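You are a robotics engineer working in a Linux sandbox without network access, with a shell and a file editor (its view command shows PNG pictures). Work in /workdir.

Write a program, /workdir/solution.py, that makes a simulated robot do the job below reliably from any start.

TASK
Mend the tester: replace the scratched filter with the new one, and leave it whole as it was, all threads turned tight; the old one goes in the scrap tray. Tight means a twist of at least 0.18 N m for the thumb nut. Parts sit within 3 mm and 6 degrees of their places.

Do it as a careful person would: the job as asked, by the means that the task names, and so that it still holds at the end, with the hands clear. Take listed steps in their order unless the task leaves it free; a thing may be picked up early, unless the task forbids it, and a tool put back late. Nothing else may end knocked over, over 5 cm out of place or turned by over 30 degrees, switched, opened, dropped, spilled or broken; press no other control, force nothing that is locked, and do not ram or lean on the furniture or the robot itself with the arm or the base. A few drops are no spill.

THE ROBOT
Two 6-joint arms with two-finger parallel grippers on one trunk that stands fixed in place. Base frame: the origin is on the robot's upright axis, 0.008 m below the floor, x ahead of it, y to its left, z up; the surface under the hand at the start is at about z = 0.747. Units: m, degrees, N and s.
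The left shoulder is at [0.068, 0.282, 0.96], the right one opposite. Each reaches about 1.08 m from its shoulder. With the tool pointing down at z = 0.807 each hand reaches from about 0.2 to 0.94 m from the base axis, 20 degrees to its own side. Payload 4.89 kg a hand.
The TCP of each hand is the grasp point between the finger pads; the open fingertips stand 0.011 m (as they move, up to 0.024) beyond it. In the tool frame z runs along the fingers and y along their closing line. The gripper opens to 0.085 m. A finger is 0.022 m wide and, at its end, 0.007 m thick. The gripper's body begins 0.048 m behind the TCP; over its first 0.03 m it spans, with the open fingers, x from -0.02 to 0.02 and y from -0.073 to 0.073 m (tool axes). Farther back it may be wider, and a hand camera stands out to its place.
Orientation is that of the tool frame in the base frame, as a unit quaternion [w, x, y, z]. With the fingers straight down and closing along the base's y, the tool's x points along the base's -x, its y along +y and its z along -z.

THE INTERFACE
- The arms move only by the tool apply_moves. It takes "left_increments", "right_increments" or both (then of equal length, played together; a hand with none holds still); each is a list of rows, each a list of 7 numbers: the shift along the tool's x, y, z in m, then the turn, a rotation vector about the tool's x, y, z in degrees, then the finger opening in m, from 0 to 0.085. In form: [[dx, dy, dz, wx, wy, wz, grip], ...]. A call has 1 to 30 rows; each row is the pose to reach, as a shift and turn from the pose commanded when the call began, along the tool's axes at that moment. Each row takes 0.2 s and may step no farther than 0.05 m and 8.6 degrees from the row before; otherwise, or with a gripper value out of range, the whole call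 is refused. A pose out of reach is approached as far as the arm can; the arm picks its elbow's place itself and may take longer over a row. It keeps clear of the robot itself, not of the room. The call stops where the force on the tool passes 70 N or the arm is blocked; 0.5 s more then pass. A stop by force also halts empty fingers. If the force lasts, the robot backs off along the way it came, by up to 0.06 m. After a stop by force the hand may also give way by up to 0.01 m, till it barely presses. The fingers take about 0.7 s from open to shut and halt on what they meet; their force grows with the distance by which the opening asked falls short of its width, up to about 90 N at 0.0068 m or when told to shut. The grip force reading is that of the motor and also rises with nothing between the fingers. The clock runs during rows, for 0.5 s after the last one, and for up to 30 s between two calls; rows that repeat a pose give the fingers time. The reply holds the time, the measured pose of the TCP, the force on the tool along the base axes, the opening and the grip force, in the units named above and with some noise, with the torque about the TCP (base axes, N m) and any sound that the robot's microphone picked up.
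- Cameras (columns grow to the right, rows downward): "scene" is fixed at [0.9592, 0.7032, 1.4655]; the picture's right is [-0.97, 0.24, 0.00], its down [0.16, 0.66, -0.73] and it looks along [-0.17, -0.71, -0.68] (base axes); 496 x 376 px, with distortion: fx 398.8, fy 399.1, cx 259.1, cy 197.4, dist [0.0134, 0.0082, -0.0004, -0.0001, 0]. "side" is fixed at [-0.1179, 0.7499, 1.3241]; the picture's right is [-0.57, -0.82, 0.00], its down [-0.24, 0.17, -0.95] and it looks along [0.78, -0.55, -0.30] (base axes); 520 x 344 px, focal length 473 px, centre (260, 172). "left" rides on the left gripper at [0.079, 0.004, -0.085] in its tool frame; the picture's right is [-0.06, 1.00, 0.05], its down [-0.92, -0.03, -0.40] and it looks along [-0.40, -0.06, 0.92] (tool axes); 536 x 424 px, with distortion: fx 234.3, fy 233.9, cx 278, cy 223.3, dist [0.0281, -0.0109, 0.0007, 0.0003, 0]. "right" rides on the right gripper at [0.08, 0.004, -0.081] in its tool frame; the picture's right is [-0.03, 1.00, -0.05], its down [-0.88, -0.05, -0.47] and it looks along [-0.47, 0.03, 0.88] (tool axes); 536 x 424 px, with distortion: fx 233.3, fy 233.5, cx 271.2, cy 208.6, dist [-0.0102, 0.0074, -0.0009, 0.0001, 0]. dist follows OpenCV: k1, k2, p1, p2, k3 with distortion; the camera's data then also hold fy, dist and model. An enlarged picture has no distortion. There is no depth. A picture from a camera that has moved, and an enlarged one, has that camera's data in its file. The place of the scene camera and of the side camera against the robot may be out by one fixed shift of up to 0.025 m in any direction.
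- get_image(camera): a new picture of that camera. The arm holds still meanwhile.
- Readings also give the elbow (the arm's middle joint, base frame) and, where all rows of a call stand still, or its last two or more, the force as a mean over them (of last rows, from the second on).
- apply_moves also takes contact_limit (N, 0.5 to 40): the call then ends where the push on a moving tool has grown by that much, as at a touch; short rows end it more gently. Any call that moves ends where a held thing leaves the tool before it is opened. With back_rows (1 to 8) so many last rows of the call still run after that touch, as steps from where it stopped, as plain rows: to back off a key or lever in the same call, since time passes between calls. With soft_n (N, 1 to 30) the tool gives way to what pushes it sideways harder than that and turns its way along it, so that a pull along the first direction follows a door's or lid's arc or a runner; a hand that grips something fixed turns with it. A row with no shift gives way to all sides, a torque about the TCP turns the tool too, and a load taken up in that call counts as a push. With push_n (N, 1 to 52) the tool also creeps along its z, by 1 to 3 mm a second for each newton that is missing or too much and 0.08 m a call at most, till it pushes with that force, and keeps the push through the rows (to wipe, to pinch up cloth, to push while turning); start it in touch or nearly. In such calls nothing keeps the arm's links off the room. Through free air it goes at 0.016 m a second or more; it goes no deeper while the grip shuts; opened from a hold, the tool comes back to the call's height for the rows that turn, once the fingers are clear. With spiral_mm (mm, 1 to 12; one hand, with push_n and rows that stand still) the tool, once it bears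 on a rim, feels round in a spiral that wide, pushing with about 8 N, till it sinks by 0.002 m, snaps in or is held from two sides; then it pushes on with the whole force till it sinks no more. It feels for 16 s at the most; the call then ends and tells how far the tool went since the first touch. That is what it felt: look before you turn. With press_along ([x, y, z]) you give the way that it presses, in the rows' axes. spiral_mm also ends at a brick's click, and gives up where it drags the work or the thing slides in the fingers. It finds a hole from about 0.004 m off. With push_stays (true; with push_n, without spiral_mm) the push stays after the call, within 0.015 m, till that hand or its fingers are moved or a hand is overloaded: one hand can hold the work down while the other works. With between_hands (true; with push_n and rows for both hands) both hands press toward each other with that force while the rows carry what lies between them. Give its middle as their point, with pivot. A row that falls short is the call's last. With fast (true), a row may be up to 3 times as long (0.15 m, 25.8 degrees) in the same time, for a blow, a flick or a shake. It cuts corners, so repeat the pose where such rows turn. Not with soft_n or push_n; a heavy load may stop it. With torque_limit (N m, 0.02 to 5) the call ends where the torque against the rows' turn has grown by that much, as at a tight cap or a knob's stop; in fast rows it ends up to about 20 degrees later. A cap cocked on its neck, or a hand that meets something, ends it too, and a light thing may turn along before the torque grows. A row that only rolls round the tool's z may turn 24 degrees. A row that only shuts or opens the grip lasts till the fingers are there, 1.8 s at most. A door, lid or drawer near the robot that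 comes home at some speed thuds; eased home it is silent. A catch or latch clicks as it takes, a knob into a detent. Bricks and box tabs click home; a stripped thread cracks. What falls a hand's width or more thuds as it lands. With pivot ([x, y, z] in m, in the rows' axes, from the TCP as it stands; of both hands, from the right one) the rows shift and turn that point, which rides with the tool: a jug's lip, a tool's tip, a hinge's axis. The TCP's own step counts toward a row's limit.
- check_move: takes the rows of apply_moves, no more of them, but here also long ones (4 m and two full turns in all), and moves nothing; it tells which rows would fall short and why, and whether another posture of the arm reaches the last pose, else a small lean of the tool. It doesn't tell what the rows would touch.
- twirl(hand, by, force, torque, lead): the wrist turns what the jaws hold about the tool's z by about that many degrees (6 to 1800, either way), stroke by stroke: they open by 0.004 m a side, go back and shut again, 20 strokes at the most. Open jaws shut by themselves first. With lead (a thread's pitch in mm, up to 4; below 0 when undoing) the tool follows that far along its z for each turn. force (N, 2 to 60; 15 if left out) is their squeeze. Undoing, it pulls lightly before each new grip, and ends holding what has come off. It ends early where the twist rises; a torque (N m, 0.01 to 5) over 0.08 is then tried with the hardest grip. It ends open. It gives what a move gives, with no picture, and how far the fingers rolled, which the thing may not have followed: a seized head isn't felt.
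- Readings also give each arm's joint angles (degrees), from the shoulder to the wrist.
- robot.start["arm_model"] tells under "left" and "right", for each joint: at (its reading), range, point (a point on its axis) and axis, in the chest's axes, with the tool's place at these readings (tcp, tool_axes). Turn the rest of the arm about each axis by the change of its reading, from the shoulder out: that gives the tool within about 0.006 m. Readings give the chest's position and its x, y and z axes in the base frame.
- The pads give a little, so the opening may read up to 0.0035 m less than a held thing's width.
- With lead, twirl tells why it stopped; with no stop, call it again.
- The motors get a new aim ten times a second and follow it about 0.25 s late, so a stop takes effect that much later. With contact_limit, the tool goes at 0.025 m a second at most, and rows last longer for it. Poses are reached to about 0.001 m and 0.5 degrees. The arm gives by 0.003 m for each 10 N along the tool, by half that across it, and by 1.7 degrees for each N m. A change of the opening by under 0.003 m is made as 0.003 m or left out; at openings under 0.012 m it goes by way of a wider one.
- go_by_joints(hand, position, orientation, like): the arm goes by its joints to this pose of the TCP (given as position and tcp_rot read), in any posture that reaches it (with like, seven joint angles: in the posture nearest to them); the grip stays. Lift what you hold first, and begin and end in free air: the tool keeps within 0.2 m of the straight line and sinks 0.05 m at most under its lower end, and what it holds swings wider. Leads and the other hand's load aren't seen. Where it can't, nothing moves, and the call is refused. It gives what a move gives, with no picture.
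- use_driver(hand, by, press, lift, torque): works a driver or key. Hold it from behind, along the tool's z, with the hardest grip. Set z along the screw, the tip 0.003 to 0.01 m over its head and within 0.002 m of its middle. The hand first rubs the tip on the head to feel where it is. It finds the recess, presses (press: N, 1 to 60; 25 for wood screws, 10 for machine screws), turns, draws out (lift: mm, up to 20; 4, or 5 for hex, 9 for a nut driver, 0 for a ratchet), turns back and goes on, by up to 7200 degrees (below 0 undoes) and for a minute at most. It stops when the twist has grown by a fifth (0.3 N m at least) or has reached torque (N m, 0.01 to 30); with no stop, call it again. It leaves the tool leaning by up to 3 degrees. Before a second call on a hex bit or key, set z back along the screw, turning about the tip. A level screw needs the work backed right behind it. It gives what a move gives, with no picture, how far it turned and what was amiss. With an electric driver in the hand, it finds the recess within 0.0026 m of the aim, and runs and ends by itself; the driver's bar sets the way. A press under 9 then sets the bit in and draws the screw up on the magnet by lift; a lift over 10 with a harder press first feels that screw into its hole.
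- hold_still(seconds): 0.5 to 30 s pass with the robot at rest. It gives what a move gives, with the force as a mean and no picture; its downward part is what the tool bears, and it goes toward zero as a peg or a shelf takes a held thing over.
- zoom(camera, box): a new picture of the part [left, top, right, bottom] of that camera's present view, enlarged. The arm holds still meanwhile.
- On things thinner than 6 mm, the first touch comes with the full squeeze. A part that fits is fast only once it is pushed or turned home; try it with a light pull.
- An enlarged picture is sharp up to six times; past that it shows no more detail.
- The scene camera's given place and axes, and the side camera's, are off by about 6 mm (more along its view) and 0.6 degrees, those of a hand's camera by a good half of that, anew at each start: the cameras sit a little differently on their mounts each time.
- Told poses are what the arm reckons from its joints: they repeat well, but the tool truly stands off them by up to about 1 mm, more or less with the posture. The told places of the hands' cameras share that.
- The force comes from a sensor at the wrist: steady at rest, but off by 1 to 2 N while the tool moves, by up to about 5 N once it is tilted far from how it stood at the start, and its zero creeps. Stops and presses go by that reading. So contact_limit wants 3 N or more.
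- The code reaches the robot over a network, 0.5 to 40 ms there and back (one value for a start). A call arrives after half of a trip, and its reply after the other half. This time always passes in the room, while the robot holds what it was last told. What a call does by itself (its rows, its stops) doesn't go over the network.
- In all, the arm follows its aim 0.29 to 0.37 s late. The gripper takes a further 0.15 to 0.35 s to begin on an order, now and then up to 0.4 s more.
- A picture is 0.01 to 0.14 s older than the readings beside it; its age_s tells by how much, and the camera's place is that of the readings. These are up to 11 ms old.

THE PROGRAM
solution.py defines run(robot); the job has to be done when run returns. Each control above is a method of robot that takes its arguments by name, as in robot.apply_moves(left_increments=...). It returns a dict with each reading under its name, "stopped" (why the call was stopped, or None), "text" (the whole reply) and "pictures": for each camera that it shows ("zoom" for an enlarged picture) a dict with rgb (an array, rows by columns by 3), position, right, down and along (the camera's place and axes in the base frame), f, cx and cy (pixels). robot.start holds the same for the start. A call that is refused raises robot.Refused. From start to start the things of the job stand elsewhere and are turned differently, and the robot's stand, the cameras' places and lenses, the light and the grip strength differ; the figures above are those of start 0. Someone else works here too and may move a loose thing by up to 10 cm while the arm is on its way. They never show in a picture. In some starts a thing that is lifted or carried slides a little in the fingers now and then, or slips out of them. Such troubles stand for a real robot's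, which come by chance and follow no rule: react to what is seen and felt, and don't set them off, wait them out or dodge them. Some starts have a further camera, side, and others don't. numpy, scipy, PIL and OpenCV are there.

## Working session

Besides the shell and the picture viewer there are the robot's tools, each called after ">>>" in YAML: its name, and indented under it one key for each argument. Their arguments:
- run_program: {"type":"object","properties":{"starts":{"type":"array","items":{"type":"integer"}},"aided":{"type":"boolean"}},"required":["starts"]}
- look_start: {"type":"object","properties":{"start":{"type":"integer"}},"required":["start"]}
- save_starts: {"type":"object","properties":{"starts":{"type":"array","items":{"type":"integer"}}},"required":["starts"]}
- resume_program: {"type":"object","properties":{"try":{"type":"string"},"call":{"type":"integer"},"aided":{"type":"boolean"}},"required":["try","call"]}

Start 0 reads:
clock: 0.0
left_position: [0.6728, 0.3196, 1.0793]
left_tcp_rot: [0.0, 0.0, 1.0, 0.0]
left_contact_force: [0.0, 0.0, 0.0]
left_ft_torque: [0.0, -0.01, 0.0]
left_width: 0.0852
left_gripper_force: 0.0
left_joint angles: [-3.2, 16.0, 0.0, 80.9, 96.9, 90.0, -3.2]
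left_elbow: [0.1771, 0.4189, 1.3689]
right_position: [0.5304, -0.1805, 1.0851]
right_tcp_rot: [0.0, -0.001, 1.0, 0.0]
right_contact_force: [-0.3, -0.1, -0.2]
right_ft_torque: [0.01, -0.05, 0.0]
right_width: 0.0852
right_gripper_force: 0.1
right_joint angles: [12.3, 3.1, 0.0, 95.3, 98.3, 90.0, 12.2]
right_elbow: [0.081, -0.408, 1.384]
chest position: [0.0001, 0.0001, 0.9598]
chest axes: [[1.0, 0.0, 0.0], [0.0, 1.0, 0.0], [0.0, 0.0, 1.0]]
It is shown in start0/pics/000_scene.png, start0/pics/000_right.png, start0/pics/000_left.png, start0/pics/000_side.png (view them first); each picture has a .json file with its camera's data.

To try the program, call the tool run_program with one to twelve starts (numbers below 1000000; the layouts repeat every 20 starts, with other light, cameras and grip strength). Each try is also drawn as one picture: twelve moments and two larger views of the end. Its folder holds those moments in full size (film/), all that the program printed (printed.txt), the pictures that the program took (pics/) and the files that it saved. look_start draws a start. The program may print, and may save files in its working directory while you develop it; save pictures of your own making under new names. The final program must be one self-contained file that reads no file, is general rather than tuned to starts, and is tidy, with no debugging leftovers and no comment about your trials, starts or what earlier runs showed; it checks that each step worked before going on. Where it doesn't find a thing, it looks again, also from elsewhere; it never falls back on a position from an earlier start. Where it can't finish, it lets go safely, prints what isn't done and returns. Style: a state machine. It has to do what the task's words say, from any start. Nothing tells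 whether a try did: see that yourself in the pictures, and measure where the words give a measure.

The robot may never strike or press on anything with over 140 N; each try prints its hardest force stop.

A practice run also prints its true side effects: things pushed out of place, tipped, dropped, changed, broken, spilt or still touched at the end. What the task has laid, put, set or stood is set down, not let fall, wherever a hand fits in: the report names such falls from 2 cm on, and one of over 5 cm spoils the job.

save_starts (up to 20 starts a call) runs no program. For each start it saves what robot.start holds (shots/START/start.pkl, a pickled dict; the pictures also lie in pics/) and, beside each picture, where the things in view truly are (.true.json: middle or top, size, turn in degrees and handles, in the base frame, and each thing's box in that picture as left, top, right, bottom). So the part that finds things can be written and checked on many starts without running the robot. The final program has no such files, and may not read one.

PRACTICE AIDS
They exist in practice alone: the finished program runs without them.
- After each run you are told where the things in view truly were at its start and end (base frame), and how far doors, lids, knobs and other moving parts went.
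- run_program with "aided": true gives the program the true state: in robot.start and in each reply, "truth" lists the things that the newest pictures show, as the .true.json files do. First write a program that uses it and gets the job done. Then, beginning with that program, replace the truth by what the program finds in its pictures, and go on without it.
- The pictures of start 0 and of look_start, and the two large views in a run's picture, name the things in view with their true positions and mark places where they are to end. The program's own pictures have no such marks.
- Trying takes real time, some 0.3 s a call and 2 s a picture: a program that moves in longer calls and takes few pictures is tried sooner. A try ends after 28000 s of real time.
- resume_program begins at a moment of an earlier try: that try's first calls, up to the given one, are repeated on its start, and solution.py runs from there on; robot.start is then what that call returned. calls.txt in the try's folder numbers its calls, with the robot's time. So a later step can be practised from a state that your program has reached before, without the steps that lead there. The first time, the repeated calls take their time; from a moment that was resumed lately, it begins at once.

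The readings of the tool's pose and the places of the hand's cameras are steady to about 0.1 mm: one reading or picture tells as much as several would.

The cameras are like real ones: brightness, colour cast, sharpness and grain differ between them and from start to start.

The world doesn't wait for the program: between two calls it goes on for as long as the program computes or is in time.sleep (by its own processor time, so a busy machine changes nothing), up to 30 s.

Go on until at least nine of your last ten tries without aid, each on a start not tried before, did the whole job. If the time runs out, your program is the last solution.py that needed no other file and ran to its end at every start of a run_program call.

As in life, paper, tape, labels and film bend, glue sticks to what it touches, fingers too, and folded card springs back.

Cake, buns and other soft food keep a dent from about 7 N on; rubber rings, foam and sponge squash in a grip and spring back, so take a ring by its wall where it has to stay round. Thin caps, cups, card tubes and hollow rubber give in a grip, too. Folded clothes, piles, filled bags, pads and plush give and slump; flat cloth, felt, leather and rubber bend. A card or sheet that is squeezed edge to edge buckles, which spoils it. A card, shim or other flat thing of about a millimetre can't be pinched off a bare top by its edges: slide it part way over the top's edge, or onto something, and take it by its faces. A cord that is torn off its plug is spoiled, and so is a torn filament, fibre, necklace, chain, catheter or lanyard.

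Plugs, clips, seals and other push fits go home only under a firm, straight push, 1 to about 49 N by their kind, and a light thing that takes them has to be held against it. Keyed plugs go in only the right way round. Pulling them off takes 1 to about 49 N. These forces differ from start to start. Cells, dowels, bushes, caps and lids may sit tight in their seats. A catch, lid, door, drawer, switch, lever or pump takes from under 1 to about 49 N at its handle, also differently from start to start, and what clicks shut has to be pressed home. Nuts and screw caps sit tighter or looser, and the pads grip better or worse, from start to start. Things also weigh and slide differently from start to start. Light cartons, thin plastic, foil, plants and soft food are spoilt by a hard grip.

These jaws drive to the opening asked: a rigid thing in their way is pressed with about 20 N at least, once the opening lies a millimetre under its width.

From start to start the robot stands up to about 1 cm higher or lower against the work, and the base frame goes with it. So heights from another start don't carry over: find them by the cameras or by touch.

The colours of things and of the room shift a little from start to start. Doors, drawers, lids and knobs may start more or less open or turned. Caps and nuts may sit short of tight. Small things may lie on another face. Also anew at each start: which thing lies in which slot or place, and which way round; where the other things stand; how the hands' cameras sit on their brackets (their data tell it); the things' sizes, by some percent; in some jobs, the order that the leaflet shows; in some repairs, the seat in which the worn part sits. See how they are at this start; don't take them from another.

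```bash
cd /workdir; ls -laR . | head -60; for f in start0/pics/*.json; do echo $f; cat $f; echo; done; nproc; free -g; python3 --version
```

```text
.:
total 16
drwxr-xr-x  4 agent agent 4096 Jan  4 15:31 .
drwxr-xr-x 22 root  root  4096 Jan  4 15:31 ..
drwxr-xr-x  2 agent agent 4096 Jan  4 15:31 pics
drwxr-xr-x  3 agent agent 4096 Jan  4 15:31 start0

./pics:
total 8
drwxr-xr-x 2 agent agent 4096 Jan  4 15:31 .
drwxr-xr-x 4 agent agent 4096 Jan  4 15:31 ..

./start0:
total 12
drwxr-xr-x 3 agent agent 4096 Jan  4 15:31 .
drwxr-xr-x 4 agent agent 4096 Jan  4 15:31 ..
drwxr-xr-x 2 agent agent 4096 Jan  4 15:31 pics

./start0/pics:
total 1048
drwxr-xr-x 2 agent agent   4096 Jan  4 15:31 .
drwxr-xr-x 3 agent agent   4096 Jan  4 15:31 ..
-rw-r--r-- 1 agent agent    275 Jan  1  1970 000_left.json
-rw-r--r-- 1 agent agent 242841 Jan  1  1970 000_left.png
-rw-r--r-- 1 agent agent    278 Jan  1  1970 000_right.json
-rw-r--r-- 1 agent agent 241469 Jan  1  1970 000_right.png
-rw-r--r-- 1 agent agent    276 Jan  1  1970 000_scene.json
-rw-r--r-- 1 agent agent 250249 Jan  1  1970 000_scene.png
-rw-r--r-- 1 agent agent    198 Jan  1  1970 000_side.json
-rw-r--r-- 1 agent agent 303321 Jan  1  1970 000_side.png
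start0/pics/000_left.json
{"position": [0.5941, 0.3225, 1.1635], "right": [0.0569, 0.9974, -0.0455], "down": [0.916, -0.034, 0.3997], "along": [0.3971, -0.0644, -0.9155], "f": 234.3, "cx": 278.0, "cy": 223.3, "fy": 233.9, "dist": [0.0281, -0.0109, 0.0007, 0.0003, 0], "model": "radial", "age_s": 0.04}
start0/pics/000_right.json
{"position": [0.4503, -0.1761, 1.1661], "right": [0.0262, 0.9986, 0.0463], "down": [0.8823, -0.0449, 0.4687], "along": [0.4701, 0.0285, -0.8821], "f": 233.3, "cx": 271.2, "cy": 208.6, "fy": 233.5, "dist": [-0.0102, 0.0074, -0.0009, 0.0001, 0], "model": "radial", "age_s": 0.048}
start0/pics/000_scene.json
{"position": [0.9592, 0.7032, 1.4655], "right": [-0.9711, 0.2386, 0.0], "down": [0.1629, 0.663, -0.7307], "along": [-0.1743, -0.7096, -0.6827], "f": 398.8, "cx": 259.1, "cy": 197.4, "fy": 399.1, "dist": [0.0134, 0.0082, -0.0004, -0.0001, 0], "model": "radial", "age_s": 0.016}
start0/pics/000_side.json
{"position": [-0.1179, 0.7499, 1.3241], "right": [-0.5741, -0.8188, 0.0], "down": [-0.2439, 0.171, -0.9546], "along": [0.7816, -0.548, -0.2978], "f": 472.6, "cx": 260.0, "cy": 172.0, "age_s": 0.049}
2
               total        used        free      shared  buff/cache   available
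Mem:               3           0           3           0           0           3
Swap:              0           0           0
Python 3.13.15
```

View /workdir/start0/pics/000_scene.png

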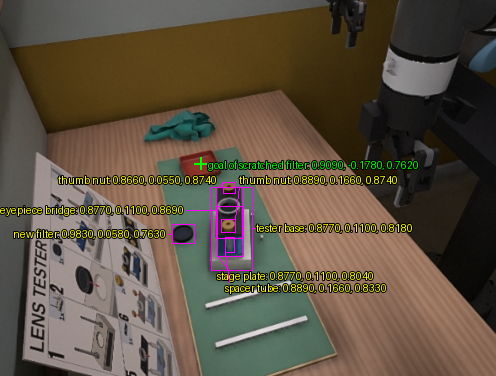

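View /workdir/start0/pics/000_right.png

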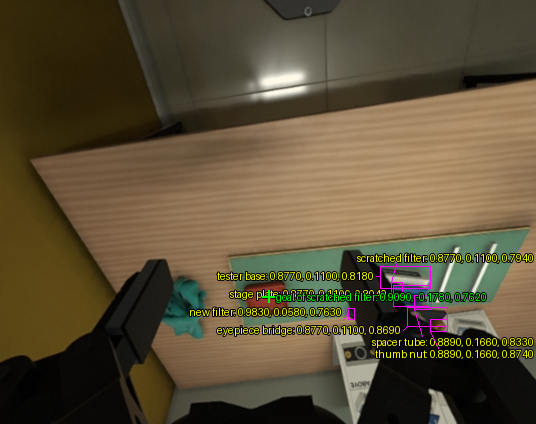

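View /workdir/start0/pics/000_left.png

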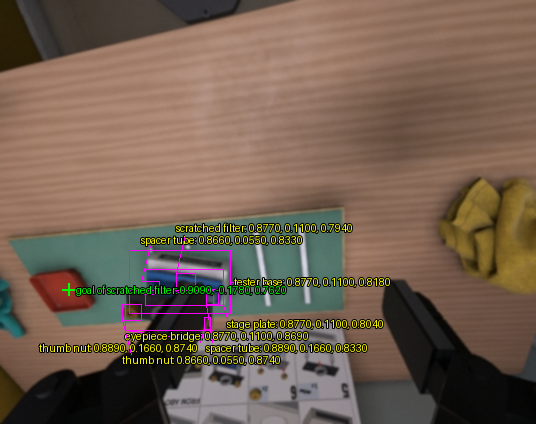

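View /workdir/start0/pics/000_side.png

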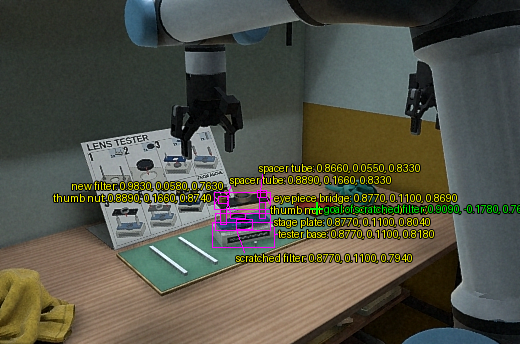

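>>> save_starts:
  starts: [0,1,2,3,4,5,6,7,8,9,10,11,12,13,14,15,16,17,18,19]

```text
shots/0: start.pkl, pics/000_scene.true.json, pics/000_right.true.json, pics/000_left.true.json, pics/000_side.true.json
shots/1: start.pkl, pics/000_scene.true.json, pics/000_right.true.json, pics/000_left.true.json, pics/000_side.true.json
shots/2: start.pkl, pics/000_scene.true.json, pics/000_right.true.json, pics/000_left.true.json, pics/000_side.true.json
shots/3: start.pkl, pics/000_scene.true.json, pics/000_right.true.json, pics/000_left.true.json, pics/000_side.true.json
shots/4: start.pkl, pics/000_scene.true.json, pics/000_right.true.json, pics/000_left.true.json, pics/000_side.true.json
shots/5: start.pkl, pics/000_scene.true.json, pics/000_right.true.json, pics/000_left.true.json, pics/000_side.true.json
shots/6: start.pkl, pics/000_scene.true.json, pics/000_right.true.json, pics/000_left.true.json, pics/000_side.true.json
shots/7: start.pkl, pics/000_scene.true.json, pics/000_right.true.json, pics/000_left.true.json, pics/000_side.true.json
shots/8: start.pkl, pics/000_scene.true.json, pics/000_right.true.json, pics/000_left.true.json, pics/000_side.true.json
shots/9: start.pkl, pics/000_scene.true.json, pics/000_right.true.json, pics/000_left.true.json, pics/000_side.true.json
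shots/10: start.pkl, pics/000_scene.true.json, pics/000_right.true.json, pics/000_left.true.json, pics/000_side.true.json
shots/11: start.pkl, pics/000_scene.true.json, pics/000_right.true.json, pics/000_left.true.json, pics/000_side.true.json
shots/12: start.pkl, pics/000_scene.true.json, pics/000_right.true.json, pics/000_left.true.json, pics/000_side.true.json
shots/13: start.pkl, pics/000_scene.true.json, pics/000_right.true.json, pics/000_left.true.json, pics/000_side.true.json
shots/14: start.pkl, pics/000_scene.true.json, pics/000_right.true.json, pics/000_left.true.json, pics/000_side.true.json
shots/15: start.pkl, pics/000_scene.true.json, pics/000_right.true.json, pics/000_left.true.json, pics/000_side.true.json
shots/16: start.pkl, pics/000_scene.true.json, pics/000_right.true.json, pics/000_left.true.json, pics/000_side.true.json
shots/17: start.pkl, pics/000_scene.true.json, pics/000_right.true.json, pics/000_left.true.json, pics/000_side.true.json
shots/18: start.pkl, pics/000_scene.true.json, pics/000_right.true.json, pics/000_left.true.json, pics/000_side.true.json
shots/19: start.pkl, pics/000_scene.true.json, pics/000_right.true.json, pics/000_left.true.json, pics/000_side.true.json
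```

```bash
cd /workdir; ls shots/0 shots/0/pics; cat shots/0/pics/000_left.true.json; echo; python3 -c "
import pickle
d=pickle.load(open('shots/0/start.pkl','rb'))
for k,v in d.items():
    if k=='pictures':
        for c,p in v.items(): print(c,{a:(b if a!='rgb' else b.shape) for a,b in p.items()})
    else: print(k,':',v)
"
```

```text
shots/0:
pics
start.pkl

shots/0/pics:
000_left.json
000_left.png
000_left.true.json
000_right.json
000_right.png
000_right.true.json
000_scene.json
000_scene.png
000_scene.true.json
000_side.json
000_side.png
000_side.true.json
{"time_s": 0.0, "things": [{"name": "tester base", "centre": [0.877, 0.11, 0.818], "size": [0.15, 0.085, 0.12], "yaw": -101.0, "tilt": 0, "foot_top_z": [0.758, 0.878], "box": [129, 250, 230, 313]}, {"name": "new filter", "centre": [0.983, 0.058, 0.763], "size": [0.049, 0.049, 0.011], "yaw": 33.0, "tilt": 0, "foot_top_z": [0.758, 0.769]}, {"name": "stage plate", "centre": [0.877, 0.11, 0.804], "size": [0.141, 0.053, 0.008], "yaw": -101.0, "tilt": 0, "foot_top_z": [0.8, 0.808], "box": [145, 269, 223, 305]}, {"name": "eyepiece bridge", "centre": [0.877, 0.11, 0.869], "size": [0.141, 0.053, 0.019], "yaw": -101.0, "tilt": 0, "foot_top_z": [0.859, 0.878], "box": [125, 290, 213, 330]}, {"name": "spacer tube", "centre": [0.889, 0.166, 0.833], "size": [0.017, 0.017, 0.052], "yaw": -101.0, "tilt": 0, "foot_top_z": [0.808, 0.859], "box": [206, 289, 218, 304]}, {"name": "spacer tube", "centre": [0.866, 0.055, 0.833], "size": [0.017, 0.017, 0.052], "yaw": -101.0, "tilt": 0, "foot_top_z": [0.808, 0.859], "box": [141, 281, 159, 294]}, {"name": "thumb nut", "centre": [0.889, 0.166, 0.874], "size": [0.025, 0.025, 0.014], "yaw": 58.0, "tilt": 0, "foot_top_z": [0.867, 0.881], "box": [204, 317, 210, 329]}, {"name": "thumb nut",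 "centre": [0.866, 0.055, 0.874], "size": [0.025, 0.025, 0.014], "yaw": 120.0, "tilt": 0, "foot_top_z": [0.867, 0.882], "box": [122, 304, 141, 320]}, {"name": "scratched filter", "centre": [0.877, 0.11, 0.794], "size": [0.049, 0.049, 0.011], "yaw": -101.0, "tilt": 0, "foot_top_z": [0.788, 0.799], "box": [176, 273, 195, 292]}, {"name": "scrap", "top": [0.909, -0.178, 0.762], "size": [0.092, 0.092], "yaw": -83.0}]}
stopped : None
text : clock: 0.0
left_position: [0.6728, 0.3196, 1.0793]
left_tcp_rot: [0.0, 0.0, 1.0, 0.0]
left_contact_force: [0.0, 0.0, 0.0]
left_ft_torque: [0.0, -0.01, 0.0]
left_width: 0.0852
left_gripper_force: 0.0
left_joint angles: [-3.2, 16.0, 0.0, 80.9, 96.9, 90.0, -3.2]
left_elbow: [0.1771, 0.4189, 1.3689]
right_position: [0.5304, -0.1805, 1.0851]
right_tcp_rot: [0.0, -0.001, 1.0, 0.0]
right_contact_force: [-0.3, -0.1, -0.2]
right_ft_torque: [0.01, -0.05, 0.0]
right_width: 0.0852
right_gripper_force: 0.1
right_joint angles: [12.3, 3.1, 0.0, 95.3, 98.3, 90.0, 12.2]
right_elbow: [0.081, -0.408, 1.384]
chest position: [0.0001, 0.0001, 0.9598]
chest axes: [[1.0, 0.0, 0.0], [0.0, 1.0, 0.0], [0.0, 0.0, 1.0]]
clock : 0.0
left_position : [0.6728, 0.3196, 1.0793]
left_tcp_rot : [0.0, 0.0, 1.0, 0.0]
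left_contact_force : [0.0, 0.0, 0.0]
left_ft_torque : [0.0, -0.01, 0.0]
left_width : 0.0852
left_gripper_force : 0.0
left_joint angles : [-3.2, 16.0, 0.0, 80.9, 96.9, 90.0, -3.2]
left_elbow : [0.1771, 0.4189, 1.3689]
right_position : [0.5304, -0.1805, 1.0851]
right_tcp_rot : [0.0, -0.001, 1.0, 0.0]
right_contact_force : [-0.3, -0.1, -0.2]
right_ft_torque : [0.01, -0.05, 0.0]
right_width : 0.0852
right_gripper_force : 0.1
right_joint angles : [12.3, 3.1, 0.0, 95.3, 98.3, 90.0, 12.2]
right_elbow : [0.081, -0.408, 1.384]
chest position : [0.0001, 0.0001, 0.9598]
chest axes : [[1.0, 0.0, 0.0], [0.0, 1.0, 0.0], [0.0, 0.0, 1.0]]
scene {'position': array([0.9592, 0.7032, 1.4655]), 'right': array([-0.9711,  0.2386,  0.    ]), 'down': array([ 0.1629,  0.663 , -0.7307]), 'along': array([-0.1743, -0.7096, -0.6827]), 'f': 398.8, 'cx': 259.1, 'cy': 197.4, 'fy': 399.1, 'dist': array([ 0.0134,  0.0082, -0.0004, -0.0001,  0.    ]), 'model': 'radial', 'age_s': 0.016, 'rgb': (376, 496, 3)}
right {'position': array([ 0.4503, -0.1761,  1.1661]), 'right': array([0.0262, 0.9986, 0.0463]), 'down': array([ 0.8823, -0.0449,  0.4687]), 'along': array([ 0.4701,  0.0285, -0.8821]), 'f': 233.3, 'cx': 271.2, 'cy': 208.6, 'fy': 233.5, 'dist': array([-0.0102,  0.0074, -0.0009,  0.0001,  0.    ]), 'model': 'radial', 'age_s': 0.048, 'rgb': (424, 536, 3)}
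left {'position': array([0.5941, 0.3225, 1.1635]), 'right': array([ 0.0569,  0.9974, -0.0455]), 'down': array([ 0.916 , -0.034 ,  0.3997]), 'along': array([ 0.3971, -0.0644, -0.9155]), 'f': 234.3, 'cx': 278.0, 'cy': 223.3, 'fy': 233.9, 'dist': array([ 0.0281, -0.0109,  0.0007,  0.0003,  0.    ]), 'model': 'radial', 'age_s': 0.04, 'rgb': (424, 536, 3)}
side {'position': array([-0.1179,  0.7499,  1.3241]), 'right': array([-0.5741, -0.8188,  0.    ]), 'down': array([-0.2439,  0.171 , -0.9546]), 'along': array([ 0.7816, -0.548 , -0.2978]), 'f': 472.6, 'cx': 260.0, 'cy': 172.0, 'age_s': 0.049, 'rgb': (344, 520, 3)}
arm_model : {'left': {'at': [-3.16, 15.98, 0.01, 80.94, 96.93, 89.97, -3.18], 'range': [[-170.0, 170.0], [-95.0, 112.0], [0.0, 0.0], [2.0, 164.0], [-66.0, 273.0], [-170.0, 170.0], [-175.0, 175.0]], 'point': [[0.06, 0.42, 0.0], [0.0676, 0.2822, 0.0], [0.0676, 0.2822, 0.0], [0.1772, 0.4195, 0.4086], [0.5658, 0.4409, 0.3613], [0.5728, 0.3141, 0.3613], [0.6726, 0.3196, 0.2613]], 'axis': [[0.0, 0.0, -1.0], [-0.0552, 0.9985, 0.0], [0.0, 0.0, 0.0], [-0.0552, 0.9985, 0.0], [0.0552, -0.9985, 0.0], [0.9985, 0.0552, 0.0], [0.0, 0.0005, 1.0]], 'slides': [False, False, False, False, False, False, False], 'tcp': [0.6727, 0.3195, 0.1192], 'tool_axes': [[-1.0, 0.0003, 0.0], [0.0003, 1.0, -0.0005], [0.0, -0.0005, -1.0]]}, 'right': {'at': [12.29, 3.08, 0.0, 95.29, 98.33, 90.0, 12.23], 'range': [[-170.0, 170.0], [-95.0, 112.0], [0.0, 0.0], [2.0, 164.0], [-66.0, 273.0], [-170.0, 170.0], [-175.0, 175.0]], 'point': [[0.06, -0.42, 0.0], [0.0306, -0.2852, 0.0], [0.0306, -0.2852, 0.0], [0.0808, -0.4083, 0.4244], [0.4598, -0.3258, 0.3674], [0.4327, -0.2017, 0.3674], [0.5304, -0.1804, 0.2673]], 'axis': [[0.0, 0.0, 1.0], [-0.2128, 0.9771, 0.0], [0.0, 0.0, 0.0], [-0.2128, 0.9771, 0.0], [0.2128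, -0.9771, 0.0], [-0.9771, -0.2128, 0.0005], [-0.0005, -0.0001, -1.0]], 'slides': [False, False, False, False, False, False, False], 'tcp': [0.5303, -0.1804, 0.1253], 'tool_axes': [[-1.0, -0.0009, 0.0005], [-0.0009, 1.0, -0.0001], [-0.0005, -0.0001, -1.0]]}}
```

```bash
cd /workdir; mkdir -p dev; cat > dev/summ.py <<'E'
import json,glob,pickle,numpy as np,sys
for s in map(int,sys.argv[1:]):
    T={}
    for f in glob.glob(f'shots/{s}/pics/*.true.json'):
        for t in json.load(open(f))['things']:
            T[(t['name'],tuple(t.get('centre',t.get('top'))))]=t
    d=pickle.load(open(f'shots/{s}/start.pkl','rb'))
    print('---',s,list(d['pictures']),d['left_position'],d['right_position'],d['chest position'],d['pictures']['scene']['position'])
    for k in sorted(T):
        t=T[k]; print('  ',k[0],k[1],t['size'],t['yaw'],t.get('tilt'),t.get('foot_top_z'),{a:b for a,b in t.items() if a not in('name','centre','top','size','yaw','tilt','foot_top_z','box')} or '')
E
python3 dev/summ.py $(seq 0 19)
python3 -c "
from PIL import Image
for cam in ['scene','left','right']:
  for h in range(2):
    ims=[Image.open(f'shots/{s}/pics/000_{cam}.png').resize((496,376)) for s in range(h*10,h*10+10)]
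    M=Image.new('RGB',(496*4,376*3))
    for i,im in enumerate(ims): M.paste(im,((i%4)*496,(i//4)*376))
    M.save(f'dev/m_{cam}{h}.png')
"
```

```text
--- 0 ['scene', 'right', 'left', 'side'] [0.6728, 0.3196, 1.0793] [0.5304, -0.1805, 1.0851] [0.0001, 0.0001, 0.9598] [0.9592 0.7032 1.4655]
   eyepiece bridge (0.877, 0.11, 0.869) [0.141, 0.053, 0.019] -101.0 0 [0.859, 0.878] 
   new filter (0.983, 0.058, 0.763) [0.049, 0.049, 0.011] 33.0 0 [0.758, 0.769] 
   scrap (0.909, -0.178, 0.762) [0.092, 0.092] -83.0 None None 
   scratched filter (0.877, 0.11, 0.794) [0.049, 0.049, 0.011] -101.0 0 [0.788, 0.799] 
   spacer tube (0.866, 0.055, 0.833) [0.017, 0.017, 0.052] -101.0 0 [0.808, 0.859] 
   spacer tube (0.889, 0.166, 0.833) [0.017, 0.017, 0.052] -101.0 0 [0.808, 0.859] 
   stage plate (0.877, 0.11, 0.804) [0.141, 0.053, 0.008] -101.0 0 [0.8, 0.808] 
   tester base (0.877, 0.11, 0.818) [0.15, 0.085, 0.12] -101.0 0 [0.758, 0.878] 
   thumb nut (0.866, 0.055, 0.874) [0.025, 0.025, 0.014] 120.0 0 [0.867, 0.882] 
   thumb nut (0.889, 0.166, 0.874) [0.025, 0.025, 0.014] 58.0 0 [0.867, 0.881] 
--- 1 ['scene', 'right', 'left', 'side'] [0.6128, 0.2694, 1.0958] [0.5442, -0.1339, 1.084] [-0.0002, -0.0, 0.9599] [ 0.6427 -0.6971  1.3376]
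   eyepiece bridge (0.84, 0.081, 0.856) [0.139, 0.052, 0.019] -57.0 0 [0.847, 0.866] 
   new filter (0.968, 0.123, 0.752) [0.048, 0.048, 0.011] -131.0 0 [0.747, 0.758] 
   scrap (1.004, -0.15, 0.751) [0.092, 0.092] -32.0 None None 
   scratched filter (0.84, 0.081, 0.782) [0.048, 0.048, 0.011] -57.0 0 [0.777, 0.788] 
   spacer tube (0.809, 0.128, 0.822) [0.017, 0.017, 0.051] -57.0 0 [0.796, 0.847] 
   spacer tube (0.87, 0.035, 0.822) [0.017, 0.017, 0.051] -57.0 0 [0.796, 0.847] 
   stage plate (0.84, 0.081, 0.792) [0.139, 0.052, 0.007] -57.0 0 [0.789, 0.796] 
   tester base (0.84, 0.081, 0.806) [0.148, 0.083, 0.119] -57.0 0 [0.747, 0.866] 
   thumb nut (0.809, 0.128, 0.863) [0.025, 0.025, 0.014] 116.0 0 [0.856, 0.87] 
   thumb nut (0.87, 0.035, 0.862) [0.025, 0.025, 0.014] 75.0 0 [0.855, 0.869] Traceback (most recent call last):
  File "/workdir/dev/summ.py", line 10, in <module>
    t=T[k]; print('  ',k[0],k[1],t['size'],t['yaw'],t.get('tilt'),t.get('foot_top_z'),{a:b for a,b in t.items() if a not in('name','centre','top','size','yaw','tilt','foot_top_z','box')} or '')
                                 ~^^^^^^^^
KeyError: 'size'
```

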